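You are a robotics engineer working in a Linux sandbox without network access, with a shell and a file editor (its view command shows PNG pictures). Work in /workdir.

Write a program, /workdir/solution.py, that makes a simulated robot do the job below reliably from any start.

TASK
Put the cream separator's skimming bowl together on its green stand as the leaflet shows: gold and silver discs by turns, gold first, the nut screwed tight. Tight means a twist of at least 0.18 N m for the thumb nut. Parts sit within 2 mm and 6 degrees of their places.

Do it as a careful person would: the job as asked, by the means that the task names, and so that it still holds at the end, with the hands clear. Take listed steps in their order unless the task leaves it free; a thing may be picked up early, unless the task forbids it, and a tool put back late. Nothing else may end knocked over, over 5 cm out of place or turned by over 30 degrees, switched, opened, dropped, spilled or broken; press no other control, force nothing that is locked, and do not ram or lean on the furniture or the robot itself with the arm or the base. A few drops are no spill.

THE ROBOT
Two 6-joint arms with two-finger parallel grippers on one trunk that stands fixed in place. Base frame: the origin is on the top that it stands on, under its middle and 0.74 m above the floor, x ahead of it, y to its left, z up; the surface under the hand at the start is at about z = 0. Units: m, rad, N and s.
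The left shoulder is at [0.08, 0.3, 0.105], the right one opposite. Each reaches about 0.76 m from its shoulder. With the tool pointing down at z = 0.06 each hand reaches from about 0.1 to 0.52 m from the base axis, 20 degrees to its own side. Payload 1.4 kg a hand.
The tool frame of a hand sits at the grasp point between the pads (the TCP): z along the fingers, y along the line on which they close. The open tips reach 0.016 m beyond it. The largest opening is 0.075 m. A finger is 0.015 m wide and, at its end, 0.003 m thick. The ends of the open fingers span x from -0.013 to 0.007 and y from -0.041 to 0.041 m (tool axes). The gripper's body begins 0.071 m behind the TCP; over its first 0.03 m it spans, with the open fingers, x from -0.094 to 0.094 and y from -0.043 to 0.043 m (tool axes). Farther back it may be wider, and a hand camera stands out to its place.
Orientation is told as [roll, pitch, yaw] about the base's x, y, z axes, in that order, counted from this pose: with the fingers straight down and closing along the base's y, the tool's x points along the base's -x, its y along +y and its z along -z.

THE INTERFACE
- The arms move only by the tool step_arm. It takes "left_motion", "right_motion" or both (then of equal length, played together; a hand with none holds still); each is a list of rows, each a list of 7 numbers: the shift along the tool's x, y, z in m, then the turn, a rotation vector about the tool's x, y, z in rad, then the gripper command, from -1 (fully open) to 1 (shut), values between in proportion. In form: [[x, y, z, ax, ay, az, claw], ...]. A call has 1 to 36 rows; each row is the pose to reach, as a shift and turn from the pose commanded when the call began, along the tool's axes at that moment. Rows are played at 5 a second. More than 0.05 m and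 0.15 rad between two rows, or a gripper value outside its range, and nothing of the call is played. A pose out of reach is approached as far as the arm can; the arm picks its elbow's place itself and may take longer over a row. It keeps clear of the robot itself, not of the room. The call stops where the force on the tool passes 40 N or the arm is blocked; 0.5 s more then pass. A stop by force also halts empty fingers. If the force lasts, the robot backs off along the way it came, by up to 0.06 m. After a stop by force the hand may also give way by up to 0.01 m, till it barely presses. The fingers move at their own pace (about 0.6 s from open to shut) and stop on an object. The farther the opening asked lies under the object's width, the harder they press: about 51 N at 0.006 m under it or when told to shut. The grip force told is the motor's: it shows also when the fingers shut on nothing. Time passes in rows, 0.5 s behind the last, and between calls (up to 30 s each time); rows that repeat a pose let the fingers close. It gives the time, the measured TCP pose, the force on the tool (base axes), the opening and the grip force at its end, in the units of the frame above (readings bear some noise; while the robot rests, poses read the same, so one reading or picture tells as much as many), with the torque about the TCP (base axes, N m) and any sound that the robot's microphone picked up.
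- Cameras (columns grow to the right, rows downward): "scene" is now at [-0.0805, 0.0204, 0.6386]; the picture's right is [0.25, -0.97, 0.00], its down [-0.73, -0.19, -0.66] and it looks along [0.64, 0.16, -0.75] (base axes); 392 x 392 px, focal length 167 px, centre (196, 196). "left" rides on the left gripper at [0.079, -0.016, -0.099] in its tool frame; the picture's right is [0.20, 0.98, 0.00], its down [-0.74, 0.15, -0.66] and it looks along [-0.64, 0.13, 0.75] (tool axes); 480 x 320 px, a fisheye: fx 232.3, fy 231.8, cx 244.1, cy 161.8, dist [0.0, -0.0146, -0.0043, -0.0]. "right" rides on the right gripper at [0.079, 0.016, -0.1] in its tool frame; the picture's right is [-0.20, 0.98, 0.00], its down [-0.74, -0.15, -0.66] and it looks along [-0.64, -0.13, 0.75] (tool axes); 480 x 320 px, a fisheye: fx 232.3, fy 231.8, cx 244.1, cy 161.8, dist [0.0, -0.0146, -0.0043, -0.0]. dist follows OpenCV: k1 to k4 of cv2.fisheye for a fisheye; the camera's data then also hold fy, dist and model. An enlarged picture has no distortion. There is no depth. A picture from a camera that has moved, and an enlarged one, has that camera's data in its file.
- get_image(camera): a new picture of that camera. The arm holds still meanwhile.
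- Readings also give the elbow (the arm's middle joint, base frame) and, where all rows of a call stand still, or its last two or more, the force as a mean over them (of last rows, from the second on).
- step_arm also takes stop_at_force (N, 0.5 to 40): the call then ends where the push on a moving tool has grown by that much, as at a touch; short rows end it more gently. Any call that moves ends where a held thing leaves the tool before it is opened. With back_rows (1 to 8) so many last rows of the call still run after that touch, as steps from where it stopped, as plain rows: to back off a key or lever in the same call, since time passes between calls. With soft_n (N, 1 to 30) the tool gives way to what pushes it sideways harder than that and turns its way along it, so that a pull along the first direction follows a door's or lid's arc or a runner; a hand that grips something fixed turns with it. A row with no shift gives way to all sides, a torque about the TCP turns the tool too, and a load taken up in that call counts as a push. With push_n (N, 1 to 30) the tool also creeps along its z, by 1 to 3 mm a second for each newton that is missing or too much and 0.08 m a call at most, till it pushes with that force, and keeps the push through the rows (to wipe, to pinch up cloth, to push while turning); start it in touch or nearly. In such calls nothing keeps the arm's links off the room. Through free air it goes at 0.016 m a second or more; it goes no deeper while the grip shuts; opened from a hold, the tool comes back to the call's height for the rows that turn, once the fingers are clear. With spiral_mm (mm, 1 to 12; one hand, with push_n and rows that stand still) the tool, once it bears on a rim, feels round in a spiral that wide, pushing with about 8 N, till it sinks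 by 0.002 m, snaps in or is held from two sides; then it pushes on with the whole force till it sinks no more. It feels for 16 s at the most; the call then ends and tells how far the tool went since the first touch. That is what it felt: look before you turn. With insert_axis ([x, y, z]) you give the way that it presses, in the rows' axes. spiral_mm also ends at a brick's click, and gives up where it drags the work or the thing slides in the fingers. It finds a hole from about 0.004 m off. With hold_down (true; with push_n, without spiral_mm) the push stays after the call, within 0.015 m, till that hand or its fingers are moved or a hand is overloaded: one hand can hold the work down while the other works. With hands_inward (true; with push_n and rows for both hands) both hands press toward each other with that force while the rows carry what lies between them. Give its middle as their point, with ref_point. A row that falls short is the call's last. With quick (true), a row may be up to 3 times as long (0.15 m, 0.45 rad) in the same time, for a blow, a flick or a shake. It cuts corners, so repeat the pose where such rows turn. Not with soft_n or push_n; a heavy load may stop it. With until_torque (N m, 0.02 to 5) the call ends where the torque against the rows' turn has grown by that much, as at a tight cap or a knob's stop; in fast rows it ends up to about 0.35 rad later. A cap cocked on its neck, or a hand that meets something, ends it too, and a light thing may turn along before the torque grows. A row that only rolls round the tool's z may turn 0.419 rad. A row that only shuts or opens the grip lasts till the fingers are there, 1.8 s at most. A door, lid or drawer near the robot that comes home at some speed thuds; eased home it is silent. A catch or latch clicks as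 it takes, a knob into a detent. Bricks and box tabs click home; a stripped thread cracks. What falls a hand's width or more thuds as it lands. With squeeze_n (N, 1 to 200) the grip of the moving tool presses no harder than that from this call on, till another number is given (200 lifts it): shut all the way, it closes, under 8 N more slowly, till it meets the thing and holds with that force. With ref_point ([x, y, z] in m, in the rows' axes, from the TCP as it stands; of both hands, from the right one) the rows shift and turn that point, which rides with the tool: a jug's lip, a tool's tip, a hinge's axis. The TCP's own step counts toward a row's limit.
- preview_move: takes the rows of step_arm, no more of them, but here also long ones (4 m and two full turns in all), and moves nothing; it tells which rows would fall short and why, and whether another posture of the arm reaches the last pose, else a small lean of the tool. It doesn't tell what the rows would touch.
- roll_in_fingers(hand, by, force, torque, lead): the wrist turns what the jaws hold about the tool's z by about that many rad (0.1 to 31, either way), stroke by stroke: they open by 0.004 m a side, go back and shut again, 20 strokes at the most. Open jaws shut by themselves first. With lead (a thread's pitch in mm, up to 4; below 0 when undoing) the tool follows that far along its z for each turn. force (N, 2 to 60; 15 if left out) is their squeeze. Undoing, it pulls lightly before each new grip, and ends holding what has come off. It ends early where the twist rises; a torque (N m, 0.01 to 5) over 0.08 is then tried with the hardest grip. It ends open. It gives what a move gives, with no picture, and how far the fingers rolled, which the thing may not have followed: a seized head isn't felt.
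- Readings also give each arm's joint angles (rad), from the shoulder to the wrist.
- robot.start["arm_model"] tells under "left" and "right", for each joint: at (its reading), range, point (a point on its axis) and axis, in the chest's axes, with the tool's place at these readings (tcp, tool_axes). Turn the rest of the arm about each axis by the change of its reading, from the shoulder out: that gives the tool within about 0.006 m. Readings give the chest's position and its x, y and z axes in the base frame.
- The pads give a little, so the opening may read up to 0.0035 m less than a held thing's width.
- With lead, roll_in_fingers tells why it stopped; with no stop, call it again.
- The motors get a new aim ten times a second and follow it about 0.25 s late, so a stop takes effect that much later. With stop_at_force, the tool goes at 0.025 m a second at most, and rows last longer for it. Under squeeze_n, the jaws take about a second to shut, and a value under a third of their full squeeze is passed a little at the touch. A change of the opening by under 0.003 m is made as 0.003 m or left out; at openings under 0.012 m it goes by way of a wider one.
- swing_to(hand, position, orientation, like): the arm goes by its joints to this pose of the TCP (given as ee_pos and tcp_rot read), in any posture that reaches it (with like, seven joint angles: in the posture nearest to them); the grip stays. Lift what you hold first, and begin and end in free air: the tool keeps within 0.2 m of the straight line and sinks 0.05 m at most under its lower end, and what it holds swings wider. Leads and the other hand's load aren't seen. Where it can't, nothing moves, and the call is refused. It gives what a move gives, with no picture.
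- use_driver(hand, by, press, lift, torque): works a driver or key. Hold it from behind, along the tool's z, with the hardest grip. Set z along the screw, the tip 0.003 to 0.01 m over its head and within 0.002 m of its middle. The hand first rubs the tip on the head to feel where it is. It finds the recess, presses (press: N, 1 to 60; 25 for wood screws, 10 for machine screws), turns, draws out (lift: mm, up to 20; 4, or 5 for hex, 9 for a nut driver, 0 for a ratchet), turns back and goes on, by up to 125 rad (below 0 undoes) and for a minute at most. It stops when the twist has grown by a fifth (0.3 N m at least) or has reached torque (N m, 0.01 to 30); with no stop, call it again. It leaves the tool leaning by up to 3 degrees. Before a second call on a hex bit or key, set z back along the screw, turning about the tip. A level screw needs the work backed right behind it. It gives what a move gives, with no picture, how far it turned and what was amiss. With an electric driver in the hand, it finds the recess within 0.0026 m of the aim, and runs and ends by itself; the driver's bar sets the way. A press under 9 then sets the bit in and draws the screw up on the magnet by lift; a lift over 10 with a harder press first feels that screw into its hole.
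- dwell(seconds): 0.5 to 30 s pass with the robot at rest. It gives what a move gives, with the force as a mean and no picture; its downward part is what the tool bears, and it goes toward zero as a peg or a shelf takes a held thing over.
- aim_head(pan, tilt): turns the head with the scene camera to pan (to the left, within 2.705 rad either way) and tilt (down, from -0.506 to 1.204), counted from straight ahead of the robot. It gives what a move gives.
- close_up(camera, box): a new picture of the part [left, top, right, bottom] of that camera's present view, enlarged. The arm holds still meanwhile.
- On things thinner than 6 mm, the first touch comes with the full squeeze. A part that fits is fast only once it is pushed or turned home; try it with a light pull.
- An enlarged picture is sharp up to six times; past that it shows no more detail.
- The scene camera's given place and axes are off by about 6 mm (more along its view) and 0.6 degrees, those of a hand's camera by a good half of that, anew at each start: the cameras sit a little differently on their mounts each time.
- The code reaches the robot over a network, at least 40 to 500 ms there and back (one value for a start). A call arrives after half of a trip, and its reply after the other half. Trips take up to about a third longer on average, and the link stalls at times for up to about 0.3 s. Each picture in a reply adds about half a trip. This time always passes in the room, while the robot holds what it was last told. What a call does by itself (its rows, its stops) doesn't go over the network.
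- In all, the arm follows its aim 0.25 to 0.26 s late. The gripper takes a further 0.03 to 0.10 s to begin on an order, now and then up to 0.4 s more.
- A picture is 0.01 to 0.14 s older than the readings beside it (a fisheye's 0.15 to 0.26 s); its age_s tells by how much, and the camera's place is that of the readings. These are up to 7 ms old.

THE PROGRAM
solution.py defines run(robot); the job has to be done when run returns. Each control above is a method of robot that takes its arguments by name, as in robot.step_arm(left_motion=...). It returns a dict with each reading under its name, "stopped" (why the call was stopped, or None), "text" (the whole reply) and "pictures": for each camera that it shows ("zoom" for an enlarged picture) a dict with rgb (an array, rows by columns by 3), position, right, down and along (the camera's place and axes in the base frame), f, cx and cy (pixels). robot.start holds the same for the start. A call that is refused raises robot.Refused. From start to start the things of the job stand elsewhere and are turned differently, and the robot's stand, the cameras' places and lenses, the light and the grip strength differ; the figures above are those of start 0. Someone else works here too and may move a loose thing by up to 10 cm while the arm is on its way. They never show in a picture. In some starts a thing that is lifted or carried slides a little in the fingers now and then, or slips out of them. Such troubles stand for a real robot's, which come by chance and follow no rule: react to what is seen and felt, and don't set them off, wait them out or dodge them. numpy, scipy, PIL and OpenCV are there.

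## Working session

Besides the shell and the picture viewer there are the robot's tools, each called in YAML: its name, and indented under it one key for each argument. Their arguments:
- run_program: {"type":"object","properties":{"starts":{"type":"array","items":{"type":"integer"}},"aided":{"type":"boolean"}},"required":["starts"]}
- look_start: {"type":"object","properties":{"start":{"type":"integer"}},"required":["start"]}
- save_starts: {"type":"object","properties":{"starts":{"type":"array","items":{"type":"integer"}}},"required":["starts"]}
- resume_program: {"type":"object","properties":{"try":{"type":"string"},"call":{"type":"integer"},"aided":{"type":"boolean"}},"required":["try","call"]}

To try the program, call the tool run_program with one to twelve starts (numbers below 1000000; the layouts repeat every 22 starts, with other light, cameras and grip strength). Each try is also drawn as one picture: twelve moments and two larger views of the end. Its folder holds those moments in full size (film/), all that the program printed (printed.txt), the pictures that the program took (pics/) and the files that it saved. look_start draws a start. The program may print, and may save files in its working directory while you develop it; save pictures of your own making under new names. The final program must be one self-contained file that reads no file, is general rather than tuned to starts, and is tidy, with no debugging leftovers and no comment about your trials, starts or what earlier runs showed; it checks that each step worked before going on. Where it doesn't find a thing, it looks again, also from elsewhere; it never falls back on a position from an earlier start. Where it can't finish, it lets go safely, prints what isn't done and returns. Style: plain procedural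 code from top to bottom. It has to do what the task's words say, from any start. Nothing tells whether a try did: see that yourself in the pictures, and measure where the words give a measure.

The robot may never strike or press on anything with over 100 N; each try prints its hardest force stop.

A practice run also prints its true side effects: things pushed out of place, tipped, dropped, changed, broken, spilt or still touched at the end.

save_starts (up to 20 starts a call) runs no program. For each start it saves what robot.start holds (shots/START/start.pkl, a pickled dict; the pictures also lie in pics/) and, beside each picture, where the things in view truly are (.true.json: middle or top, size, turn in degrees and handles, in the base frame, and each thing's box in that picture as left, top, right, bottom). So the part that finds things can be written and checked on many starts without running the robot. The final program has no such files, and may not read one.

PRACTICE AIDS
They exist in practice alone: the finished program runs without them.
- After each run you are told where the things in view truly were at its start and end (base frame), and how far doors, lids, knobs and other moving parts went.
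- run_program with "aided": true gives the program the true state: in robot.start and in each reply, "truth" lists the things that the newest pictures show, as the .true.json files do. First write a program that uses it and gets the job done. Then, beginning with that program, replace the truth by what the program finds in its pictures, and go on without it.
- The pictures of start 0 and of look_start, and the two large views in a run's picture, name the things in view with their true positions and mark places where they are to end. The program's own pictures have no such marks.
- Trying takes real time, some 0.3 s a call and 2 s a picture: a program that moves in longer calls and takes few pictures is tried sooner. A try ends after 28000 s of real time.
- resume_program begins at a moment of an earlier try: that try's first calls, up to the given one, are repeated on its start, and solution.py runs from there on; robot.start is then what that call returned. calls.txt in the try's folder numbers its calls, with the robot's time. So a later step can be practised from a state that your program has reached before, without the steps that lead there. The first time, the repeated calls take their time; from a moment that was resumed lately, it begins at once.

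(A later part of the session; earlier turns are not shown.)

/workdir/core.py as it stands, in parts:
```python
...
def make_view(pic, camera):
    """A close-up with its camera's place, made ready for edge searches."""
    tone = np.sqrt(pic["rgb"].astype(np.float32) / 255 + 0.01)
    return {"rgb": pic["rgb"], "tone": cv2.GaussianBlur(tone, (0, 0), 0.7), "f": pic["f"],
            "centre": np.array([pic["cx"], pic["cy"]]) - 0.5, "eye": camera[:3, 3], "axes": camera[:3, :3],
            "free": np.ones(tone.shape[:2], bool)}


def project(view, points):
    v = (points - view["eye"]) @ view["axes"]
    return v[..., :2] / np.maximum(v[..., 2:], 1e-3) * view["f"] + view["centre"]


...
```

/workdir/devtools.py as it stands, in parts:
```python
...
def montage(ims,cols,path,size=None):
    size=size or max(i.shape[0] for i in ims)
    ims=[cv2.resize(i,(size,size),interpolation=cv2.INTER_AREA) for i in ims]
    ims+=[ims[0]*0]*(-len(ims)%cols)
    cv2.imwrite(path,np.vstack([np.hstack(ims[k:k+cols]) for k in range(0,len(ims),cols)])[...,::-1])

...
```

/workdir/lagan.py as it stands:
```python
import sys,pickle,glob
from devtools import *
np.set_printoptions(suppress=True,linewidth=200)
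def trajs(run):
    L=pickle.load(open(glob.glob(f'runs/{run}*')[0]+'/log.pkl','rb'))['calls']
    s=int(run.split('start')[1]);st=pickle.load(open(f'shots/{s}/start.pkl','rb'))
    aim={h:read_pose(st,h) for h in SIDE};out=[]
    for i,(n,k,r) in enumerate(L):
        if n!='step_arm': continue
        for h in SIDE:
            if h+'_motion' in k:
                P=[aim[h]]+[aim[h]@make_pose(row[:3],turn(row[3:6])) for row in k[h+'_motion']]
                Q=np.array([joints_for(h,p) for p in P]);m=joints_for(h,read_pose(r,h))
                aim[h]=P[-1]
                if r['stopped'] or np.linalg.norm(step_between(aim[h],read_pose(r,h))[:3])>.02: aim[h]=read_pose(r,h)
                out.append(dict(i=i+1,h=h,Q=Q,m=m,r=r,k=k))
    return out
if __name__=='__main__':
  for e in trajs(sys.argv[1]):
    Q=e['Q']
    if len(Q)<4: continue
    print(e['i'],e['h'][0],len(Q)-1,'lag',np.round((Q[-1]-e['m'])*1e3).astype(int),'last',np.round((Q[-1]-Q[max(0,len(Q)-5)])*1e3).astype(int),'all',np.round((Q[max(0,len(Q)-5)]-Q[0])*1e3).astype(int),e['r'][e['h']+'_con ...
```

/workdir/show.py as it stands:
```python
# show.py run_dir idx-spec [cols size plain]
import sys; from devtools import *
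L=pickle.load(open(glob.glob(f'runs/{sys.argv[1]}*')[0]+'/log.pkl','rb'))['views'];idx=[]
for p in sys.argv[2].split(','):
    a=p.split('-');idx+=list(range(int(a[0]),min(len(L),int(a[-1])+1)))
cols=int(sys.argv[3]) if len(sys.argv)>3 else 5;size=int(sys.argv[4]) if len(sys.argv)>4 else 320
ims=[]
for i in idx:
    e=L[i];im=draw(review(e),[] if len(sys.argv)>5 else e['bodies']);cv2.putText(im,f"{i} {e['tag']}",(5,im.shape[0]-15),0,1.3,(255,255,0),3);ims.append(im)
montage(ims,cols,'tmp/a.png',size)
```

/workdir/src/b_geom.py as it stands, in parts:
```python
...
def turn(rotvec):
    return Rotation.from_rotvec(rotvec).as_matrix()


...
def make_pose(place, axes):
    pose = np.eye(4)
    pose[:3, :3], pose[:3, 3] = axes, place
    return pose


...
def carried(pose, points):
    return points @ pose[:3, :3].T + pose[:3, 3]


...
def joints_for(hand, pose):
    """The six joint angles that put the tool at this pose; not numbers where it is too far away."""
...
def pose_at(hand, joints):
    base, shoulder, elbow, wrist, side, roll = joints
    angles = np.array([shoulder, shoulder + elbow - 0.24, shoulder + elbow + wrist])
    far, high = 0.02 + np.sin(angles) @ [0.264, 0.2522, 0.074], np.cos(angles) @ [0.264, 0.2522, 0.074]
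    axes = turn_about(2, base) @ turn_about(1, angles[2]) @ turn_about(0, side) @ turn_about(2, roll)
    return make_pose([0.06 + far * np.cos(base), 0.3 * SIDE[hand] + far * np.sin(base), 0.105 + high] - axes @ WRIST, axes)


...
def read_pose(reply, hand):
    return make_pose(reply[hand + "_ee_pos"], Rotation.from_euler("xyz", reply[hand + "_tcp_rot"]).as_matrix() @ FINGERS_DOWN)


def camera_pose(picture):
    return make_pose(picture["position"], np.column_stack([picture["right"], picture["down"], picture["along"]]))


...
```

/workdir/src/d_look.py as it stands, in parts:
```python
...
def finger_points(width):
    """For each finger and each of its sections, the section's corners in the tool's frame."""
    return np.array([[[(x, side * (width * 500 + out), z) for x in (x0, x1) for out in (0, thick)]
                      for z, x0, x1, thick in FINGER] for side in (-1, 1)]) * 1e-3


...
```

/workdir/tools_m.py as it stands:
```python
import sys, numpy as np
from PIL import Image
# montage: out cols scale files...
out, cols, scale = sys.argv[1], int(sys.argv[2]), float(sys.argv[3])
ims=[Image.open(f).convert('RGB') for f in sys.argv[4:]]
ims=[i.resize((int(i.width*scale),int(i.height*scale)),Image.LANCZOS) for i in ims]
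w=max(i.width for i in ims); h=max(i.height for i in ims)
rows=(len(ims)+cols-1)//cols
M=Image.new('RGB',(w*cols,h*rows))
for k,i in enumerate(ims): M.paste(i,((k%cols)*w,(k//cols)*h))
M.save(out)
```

```bash
cd /workdir && sed -E 's/  +/ /g; s/\[ /[/g; s/ \]/]/g' runs/011_start2/log.txt | cut -c1-250; python show.py 011_start2 0-20 5 380
```

```text
[2 100.9] v0 both R nut 0.84 stand 0.76 d [3.2 3.5 0.5] ax [0. -0.3]
[2 100.9] line R w28.9 g16 F [-5.2, -5.3, -3.6] lag [0. -0.4 -1.1] miss [-3.2 -2.9 133.9] tilt [-0.2 0.1]
[4 102.5] v1 both R nut 0.84 stand 0.74 d [-1.1 -1.7 -1.7] ax [0.3 -0.1]
[4 102.5] line R w28.9 g16 F [-6.2, -5.6, -5.2] lag [-1. -0.6 -2.2] miss [1.6 2.1 133.4] tilt [-0.7 -0.8]
[6 104.2] v2 both R nut 0.81 stand 0.77 d [0.9 0.1 0.9] ax [0.1 -0.5]
[6 104.2] line R w28.9 g17 F [-0.1, -1.0, -2.9] lag [1.2 1.8 2.2] miss [-3.2 -3.3 125.5] tilt [0.2 0.6]
[8 105.8] v3 both R nut 0.81 stand 0.73 d [0.6 0.8 -0.8] ax [0. -0.5]
[8 105.8] line R w28.9 g16 F [-4.8, -5.6, -4.4] lag [-2.3 -1.5 -2.1] miss [3.5 3.5 128.8] tilt [-0.9 -0.4]
[10 107.9] v4 both R nut 0.82 stand 0.73 d [-1.8 -0.4 1.] ax [-0.1 -0.1]
[10 107.9] line R w28.7 g18 F [4.9, 4.0, 1.5] lag [-1.3 -0.5 1.9] miss [0.3 -1.9 120.6] tilt [0.2 0.3]
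[12 109.4] v5 both R nut 0.81 stand 0.72 d [-1.2 -0.7 -1.3] ax [0.1 0.1]
[12 109.4] line R w28.7 g17 F [-6.2, -5.0, -4.8] lag [-1.6 -1.1 -1.7] miss [1.4 1.5 128.6] tilt [-0.1 -0.5]
[14 110.9] v6 both R nut 0.80 stand 0.74 d [1.1 0.9 1.1] ax [-0.1 -0.2]
[14 110.9] line R w28.7 g17 F [7.7, 5.1, 4.1] lag [0.5 1.1 1.2] miss [-2.9 -2.8 121.7] tilt [-0.4 -0.]
[17 113.7] v7 down R stand 0.74 nut 0.80
[17 113.7] down nut [0.402, 0.051, 0.125] 168.0 0 stand [0.402, 0.051, 0.061] 101.0 w28.7 F [-8.0, -7.3, -6.9] T [0.09, -0.18, -0.02] lag [-0.4 1.9 0.2] z138.4 yaw93
[18 117.7] turned nut [0.402, 0.051, 0.125] 77.0 0 stand [0.402, 0.051, 0.061] 101.0 w28.7 F [-5.0, -7.7, -1.7] T [-0.03, 0.04, 0.06] lag [0.8 2.7 -1.7] z137.8 yaw2
[19 117.7] v8 turned R stand 0.74 nut 0.80
[19 117.7] turned nut [0.402, 0.051, 0.125] 77.0 0 stand [0.402, 0.051, 0.061] 101.0 w28.7 F [-5.0, -7.7, -1.7] T [-0.03, 0.04, 0.06] lag [0.7 2.7 -1.5] z137.6 yaw2
[19 117.7] z 0.11752817260039924
[19 117.7] STATE
[22 122.8] v9 back R stand 0.74 nut 0.80
[22 122.8] back nut [0.402, 0.051, 0.125] 77.0 0 stand [0.402, 0.051, 0.061] 101.0 w39.6 F [-4.9, -4.5, -1.4] T [0.0, -0.06, -0.04] lag [-2.5 -1.5 -1.3] z139.6 yaw92
[23 124.7] shut nut [0.402, 0.051, 0.125] 77.0 0 stand [0.402, 0.051, 0.061] 101.0 w28.6 F [-0.2, 0.4, 1.8] T [-0.08, 0.03, -0.01] lag [-1.8 -0.7 -1.7] z140.0 yaw92
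[24 128.3] turned nut [0.402, 0.051, 0.125] -12.0 0 stand [0.402, 0.051, 0.061] 101.0 w28.6 F [-4.4, -7.3, 0.4] T [-0.06, -0.06, 0.07] lag [-3.7 2.8 -5.5] z139.1 yaw3
[25 128.3] v10 turned R stand 0.74 nut 0.80
[25 128.3] turned nut [0.402, 0.051, 0.125] -12.0 0 stand [0.402, 0.051, 0.061] 101.0 w28.6 F [-4.4, -7.3, 0.4] T [-0.06, -0.06, 0.07] lag [-4. 2.3 -5.3] z138.8 yaw2
[25 128.3] z 0.11890071378336817
[28 133.2] v11 back R stand 0.74 nut 0.80
[28 133.2] back nut [0.402, 0.051, 0.125] -12.0 0 stand [0.402, 0.051, 0.061] 101.0 w39.6 F [-7.4, -4.5, -3.6] T [0.01, -0.06, -0.07] lag [-2. -1.1 -2.2] z141.9 yaw91
[29 135.1] shut nut [0.402, 0.051, 0.125] -13.0 0 stand [0.402, 0.051, 0.061] 101.0 w28.6 F [5.9, 5.5, 4.3] T [-0.15, 0.1, 0.05] lag [-1.4 0.9 0.9] z138.9 yaw92
[30 138.9] turned nut [0.402, 0.051, 0.124] -102.0 0 stand [0.402, 0.051, 0.061] 101.0 w28.6 F [-4.4, -7.8, -0.2] T [0.16, -0.1, 0.04] lag [-2.6 2.4 -2.9] z137.9 yaw2
[31 138.9] v12 turned R stand 0.74 nut 0.80
[31 138.9] turned nut [0.402, 0.051, 0.124] -103.0 0 stand [0.402, 0.051, 0.061] 101.0 w28.6 F [-4.4, -7.8, -0.2] T [0.16, -0.1, 0.04] lag [-2.5 2.4 -2.6] z137.6 yaw2
[31 138.9] z 0.11752793589339038
[34 144.0] v13 back R stand 0.74 nut 0.80
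[34 144.0] back nut [0.402, 0.051, 0.124] -103.0 0 stand [0.402, 0.051, 0.061] 101.0 w39.6 F [4.7, 4.6, 2.3] T [-0.04, -0.04, -0.03] lag [0.1 0.6 2.7] z135.8 yaw91
[35 145.8] shut nut [0.402, 0.051, 0.124] -103.0 0 stand [0.402, 0.051, 0.061] 101.0 w28.7 F [5.5, 5.6, 4.8] T [-0.08, -0.02, -0.03] lag [-1.6 0.4 0.8] z137.6 yaw92
[36 149.5] turned nut [0.402, 0.051, 0.124] 167.0 0 stand [0.402, 0.051, 0.061] 101.0 w28.7 F [-4.1, -7.9, 0.2] T [0.02, -0.05, 0.07] lag [-2.5 2.5 -2.9] z136.5 yaw3
[37 149.5] v14 turned R stand 0.74 nut 0.80
[37 149.5] turned nut [0.402, 0.051, 0.124] 167.0 0 stand [0.402, 0.051, 0.061] 101.0 w28.7 F [-4.1, -7.9, 0.2] T [0.02, -0.05, 0.07] lag [-2.8 2. -2.9] z136.4 yaw2
[37 149.5] z 0.11644374412270844
[40 154.6] v15 back R stand 0.74 nut 0.80
[40 154.6] back nut [0.402, 0.051, 0.124] 167.0 0 stand [0.402, 0.051, 0.061] 101.0 w39.6 F [-4.0, -2.2, -1.5] T [-0.01, -0.05, -0.03] lag [-1.7 -0.3 -2.7] z140.0 yaw91
[41 156.4] shut nut [0.402, 0.051, 0.124] 167.0 0 stand [0.402, 0.051, 0.061] 101.0 w28.6 F [5.1, 4.5, 8.0] T [-0.16, 0.1, -0.02] lag [-1.5 -0.3 -3.] z140.3 yaw92
[41 156.4] STATE
[41 156.4] cpu 1.1
```

View /workdir/tmp/a.png

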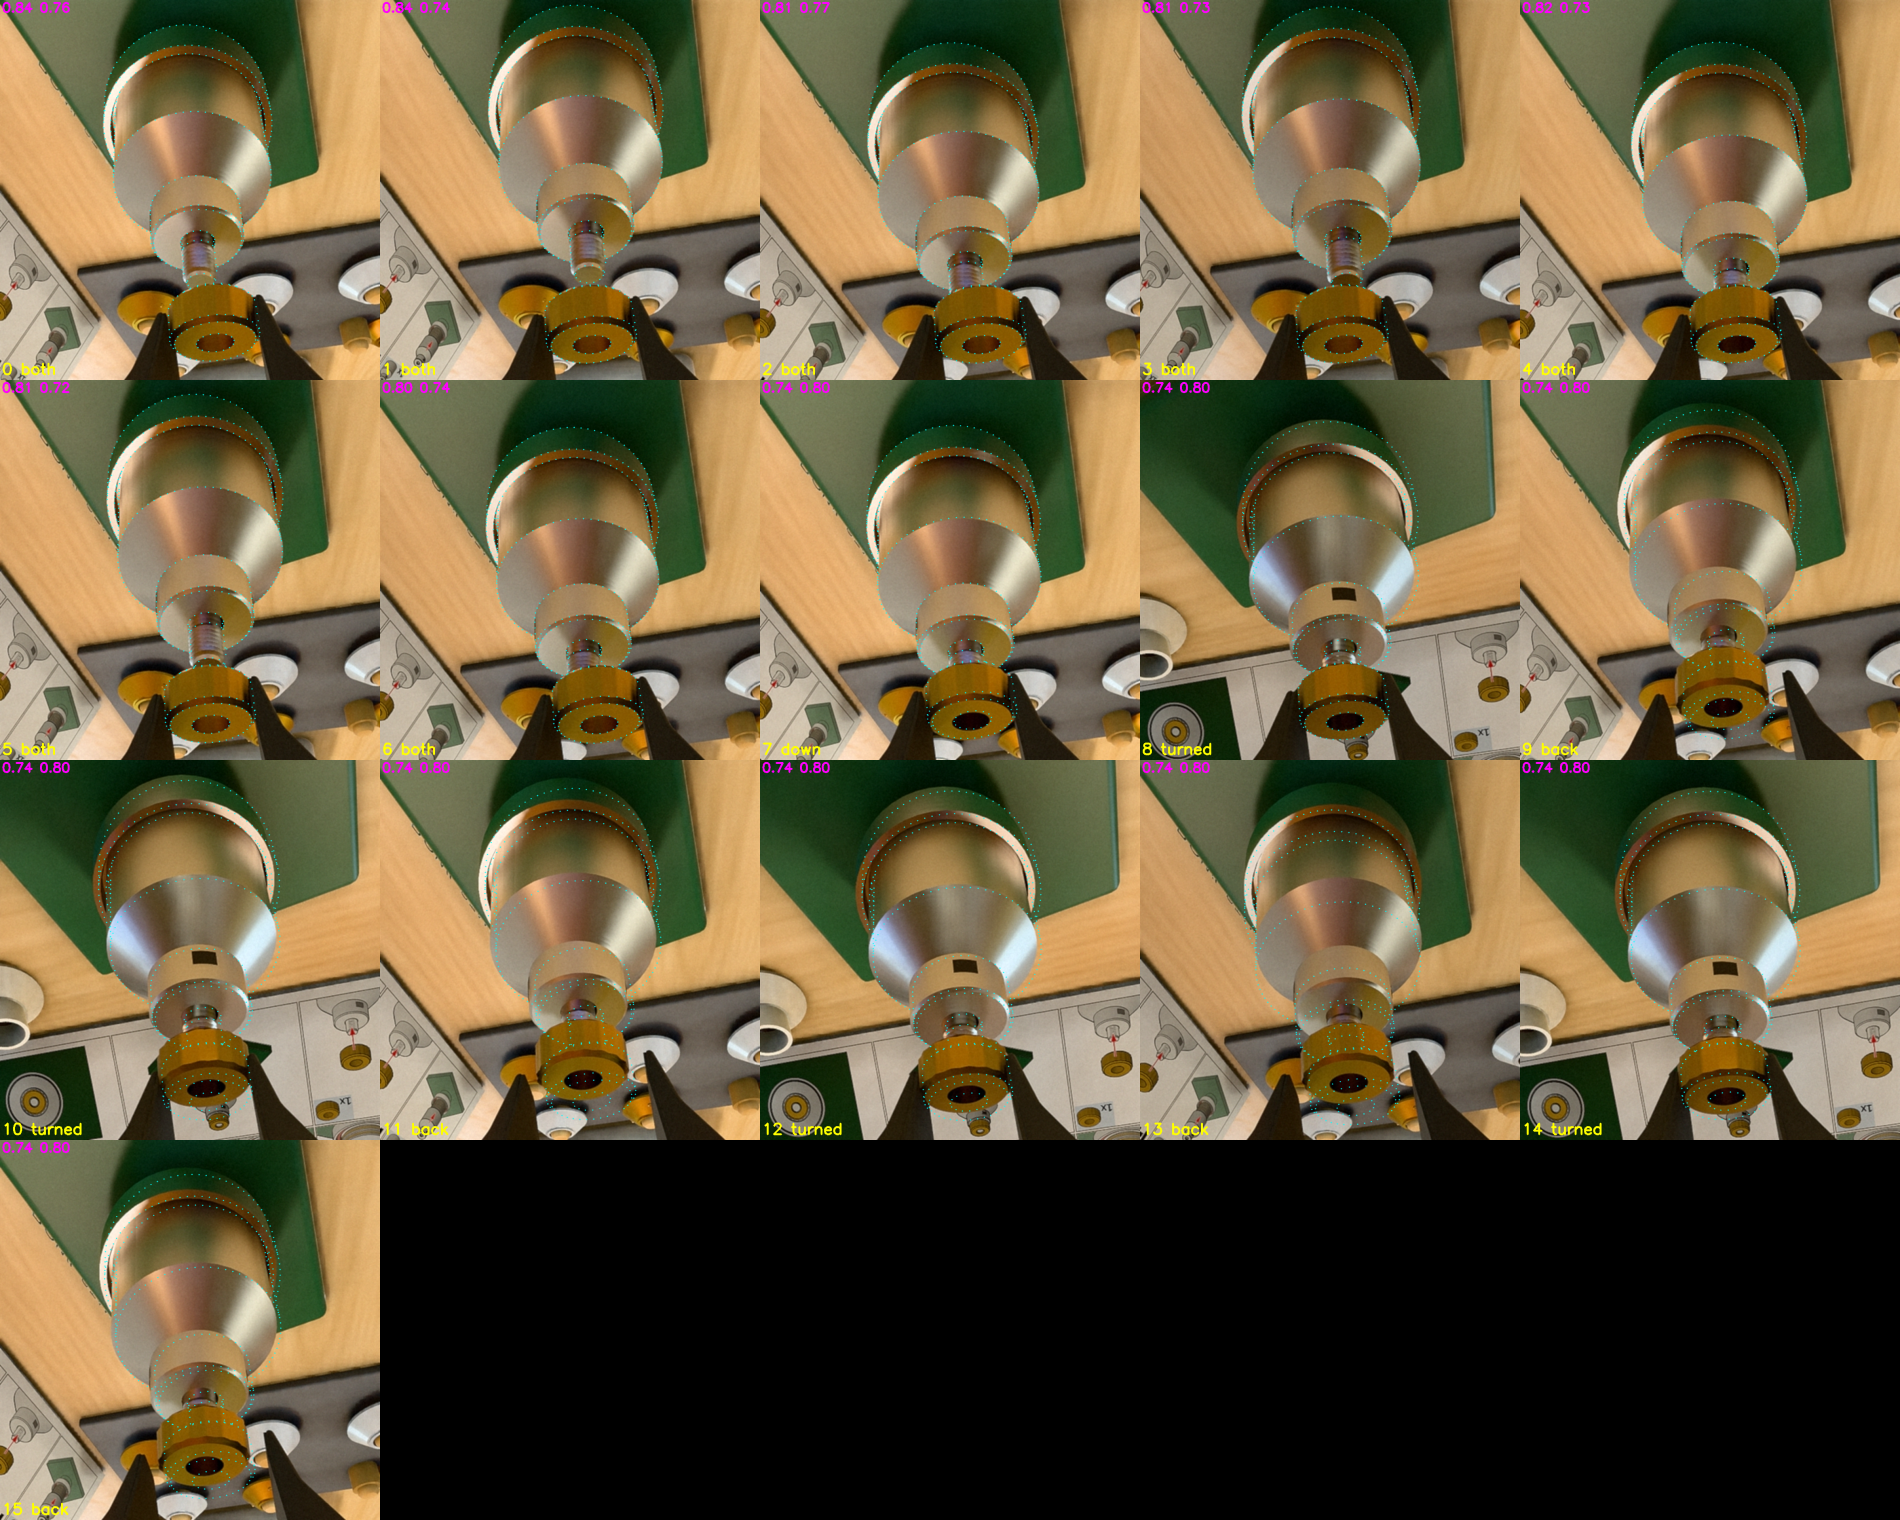

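```bash
cd /workdir && python - <<'EOF'
from lagan import *
L=pickle.load(open(f'runs/011_start2/log.pkl','rb'))['calls']
S,arm,held,up,yaw=pickle.load(open('runs/010_start2/state77.pkl','rb'))
aim=arm['aim'];h='right';m0=arm['joints']
for i,(n,k,r) in enumerate(L[:18]):
    if n!='step_arm': continue
    P=[aim]+[aim@make_pose(row[:3],turn(row[3:6])) for row in k[h+'_motion']];Q=np.array([joints_for(h,p) for p in P]);m=joints_for(h,read_pose(r,h));aim=P[-1]
    print(i+1,len(Q)-1,'cmd',np.round((Q[-1]-Q[0])*1e3),'moved',np.round((m-m0)*1e3),'lag',np.round((Q[-1]-m)*1e3),'cart',np.round((P[-1]-P[0])[:3,3]*1e3,1),np.round((pose_at(h,m)-pose_at(h,m0))[:3,3]*1e3,1),r['right_joint angles']);m0=m
    if i==4: print(np.round((Q-Q[0])*1e3))
EOF
```

```text
1 13 cmd [ -57.  186. -355.  324. -323. -823.] moved [ -57.  175. -347.  308. -323. -827.] lag [  0.   9. -13.   4.   3.   7.] cart [ 3.9 -3.7  4.1] [ 5.7 -2.2  8.1] [0.737, 0.777, 0.0, 0.606, 1.445, 1.22, -0.81]
3 3 cmd [ -0.  33. -47.  14.  -0.  -0.] moved [ -1.  21. -28.  -2.  -1.   1.] lag [  1.  21. -32.  20.   4.   6.] cart [ 3.3  3.  -2.9] [ 4.2  3.4 -1.8] [0.735, 0.799, 0.0, 0.576, 1.443, 1.22, -0.808]
5 3 cmd [ -1. -40.  85. -45.  -0.  -1.] moved [ -2. -21.  63. -16.   1.  -2.] lag [  2.   2. -10.  -9.   3.   7.] cart [-1.6 -2.1 -3. ] [-3.6 -4.6 -7.2] [0.733, 0.778, 0.0, 0.639, 1.426, 1.22, -0.81]
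[[  0.   0.   0.   0.   0.   0.]
 [ -1. -40.  85. -55.  -0.  -1.]
 [ -1. -40.  85. -45.  -0.  -1.]
 [ -1. -40.  85. -45.  -0.  -1.]]
7 3 cmd [  1.  40. -67.  27.   0.   1.] moved [  0.  48. -96.  26.  -0.   0.] lag [ 2. -6. 19. -8.  3.  7.] cart [ 3.3  3.3 -1.4] [6.7 6.2 2.8] [0.733, 0.822, 0.0, 0.552, 1.45, 1.22, -0.81]
9 3 cmd [ -0. -64. 130. -66.  -0.  -0.] moved [  1. -68. 151. -74.   3.  -2.] lag [ 1. -2. -2.  0. -0.  8.] cart [-3.9 -3.9 -3.4] [-4.7 -4.5 -7.2] [0.735, 0.761, 0.0, 0.693, 1.381, 1.223, -0.81]
11 3 cmd [  4.  21. -52.  30.   1.   4.] moved [  3.  14. -51.  24.  -0.   7.] lag [ 1.  5. -3.  6.  1.  5.] cart [-0.3  2.   3.5] [0.3 2.8 6.9] [0.738, 0.773, 0.0, 0.642, 1.403, 1.223, -0.805]
13 3 cmd [ -0. -28.  64. -35.  -0.  -0.] moved [ -0. -28.  72. -27.  -0.  -2.] lag [  1.   4. -11.  -2.   1.   6.] cart [-1.5 -1.6 -3.1] [-3.9 -3.7 -6. ] [0.737, 0.745, 0.0, 0.716, 1.377, 1.223, -0.806]
15 3 cmd [  0.  44. -88.  45.   0.   0.] moved [ -1.  43. -87.  36.   0.   0.] lag [  2.   5. -12.   6.   1.   6.] cart [3.  2.8 2.4] [4.7 3.8 2.9] [0.737, 0.782, 0.0, 0.639, 1.407, 1.223, -0.806]
16 3 cmd [  0. -23.  70. -47.   0.   0.] moved [ -0. -10.  41. -19.   4.  -2.] lag [  2.  -8.  17. -22.  -3.   8.] cart [ 0.   0.  -6.7] [-0.8 -1.9 -6.1] [0.737, 0.775, 0.0, 0.675, 1.391, 1.227, -0.806]
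18 15 cmd [ 112.  -32.   69.  -54.  630. 1616.] moved [ 114.  -48.   93.  -73.  633. 1612.] lag [-1.  8. -7. -3. -7. 12.] cart [-7.5  9.2 -3.5] [-7.9  9.3 -1.6] [0.85, 0.728, 0.0, 0.764, 1.319, 1.861, 0.805]
```

```bash
cd /workdir
ls runs/006_start2/film runs/010_start7/film | head -30; python - <<'EOF'
import pickle,cv2,numpy as np
L=pickle.load(open('/workdir/runs/006_start2/log.pkl','rb'))
print([(i,e['tag'],e['cam']) for i,e in enumerate(L)])
EOF
python tools_m.py tmp/b.png 2 1.6 start0/pics/000_left.png start0/pics/000_right.png
```

```text
runs/006_start2/film:
00_0s.png
01_6s.png
02_6s.png
03_12s.png
04_12s.png
05_17s.png
06_17s.png
07_22s.png
08_22s.png
09_28s.png
10_28s.png
11_28s.png

runs/010_start7/film:
00_0s.png
01_17s.png
02_35s.png
03_49s.png
04_65s.png
05_81s.png
06_99s.png
07_111s.png
08_133s.png
09_151s.png
10_177s.png
11_194s.png
[(0, 'spindle', 'left'), (1, 'bowl', 'left'), (2, 'stand', 'left'), (3, 'bowl hood', 'right'), (4, 'hood top', 'right'), (5, 'distributor', 'right'), (6, 'bowl', 'left'), (7, 'stand', 'left'), (8, 'thumb nut', 'right'), (9, 'distributor', 'right'), (10, 'bowl hood', 'right'), (11, 'plain disc', 'left'), (12, 'plain disc', 'left'), (13, 'rubber ring', 'right'), (14, 'distributor', 'right'), (15, 'dist top', 'right'), (16, 'studded disc', 'left'), (17, 'dividing disc', 'right'), (18, 'lf', 'right'), (19, 'lf', 'right'), (20, 'tipL', 'left'), (21, 'tipR', 'left'), (22, 'lf', 'right'), (23, 'lf', 'right'), (24, 'tipL', 'left'), (25, 'tipR', 'left'), (26, 'lf', 'right'), (27, 'shut', 'left')]
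```

View /workdir/tmp/b.png

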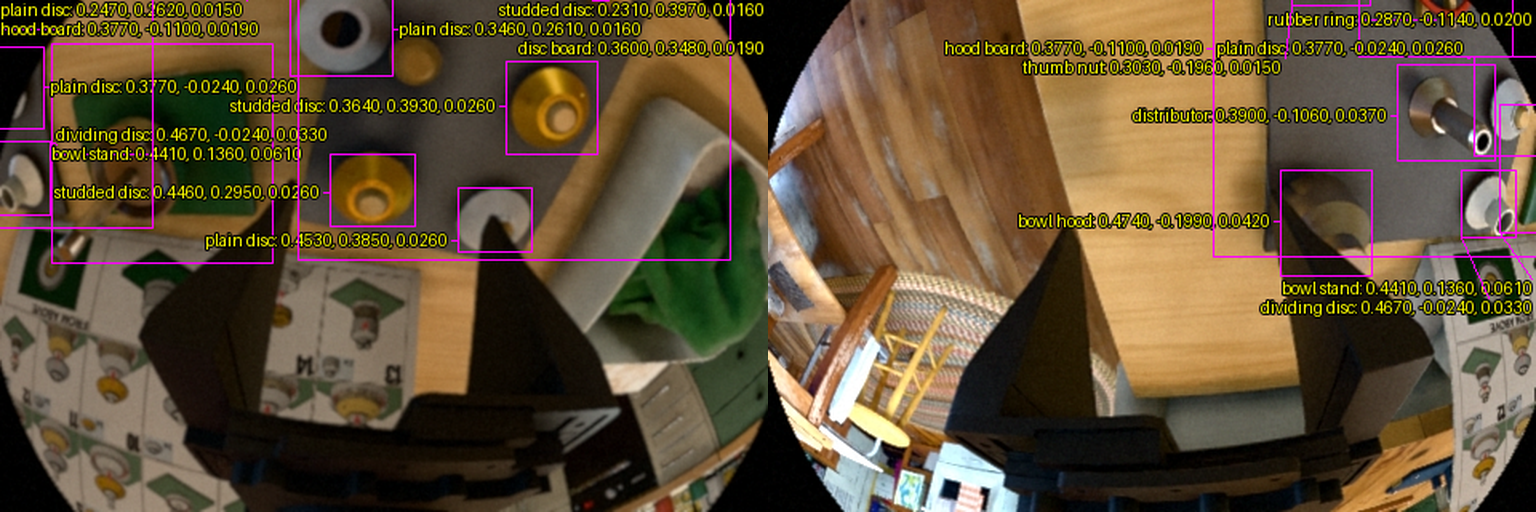

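View /workdir/runs/011_start2/film.png

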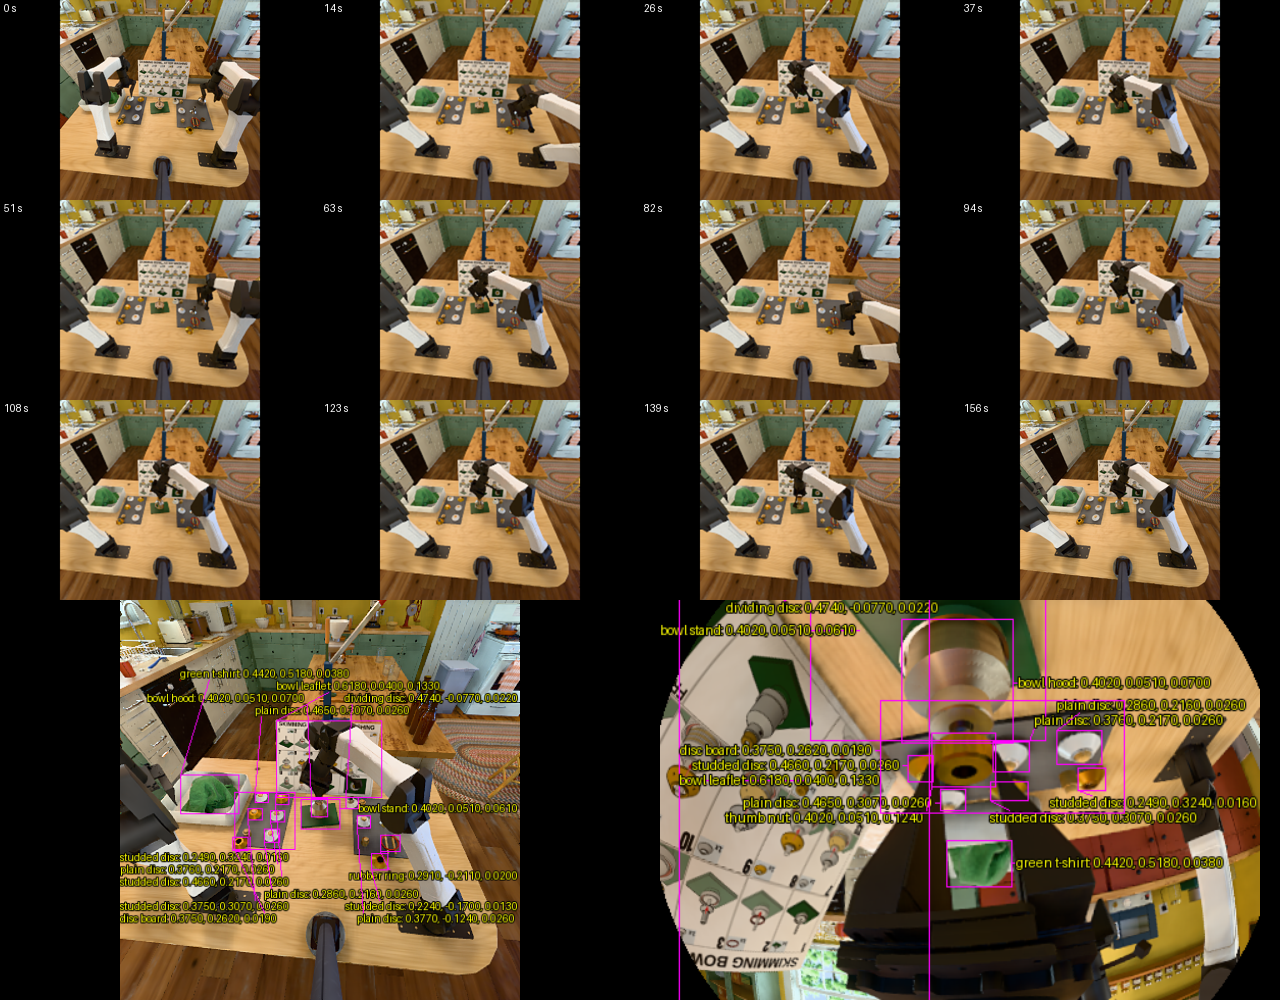

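```bash
cd /workdir && python - <<'EOF'
from devtools import *
L=pickle.load(open('/workdir/runs/006_start2/log.pkl','rb'))
ims=[]
for i in (18,19,22,23,26,13):
    e=L[i];p=e['pic'];im=(255*(p['rgb']/255.)**.5).astype(np.uint8).copy()
    if i!=13:
        v=make_view(p,camera_pose(p));T=read_pose(e['state'],'left')
        for s in project(v,carried(T,finger_points(e['state']['left_gripper_width']))):
            for q in s: cv2.polylines(im,[q[[0,1,3,2]].astype(np.int32)],True,(0,255,255),1)
    ims.append(im)
montage(ims,3,'tmp/a.png',480)
EOF
```

```text
(no output)
```

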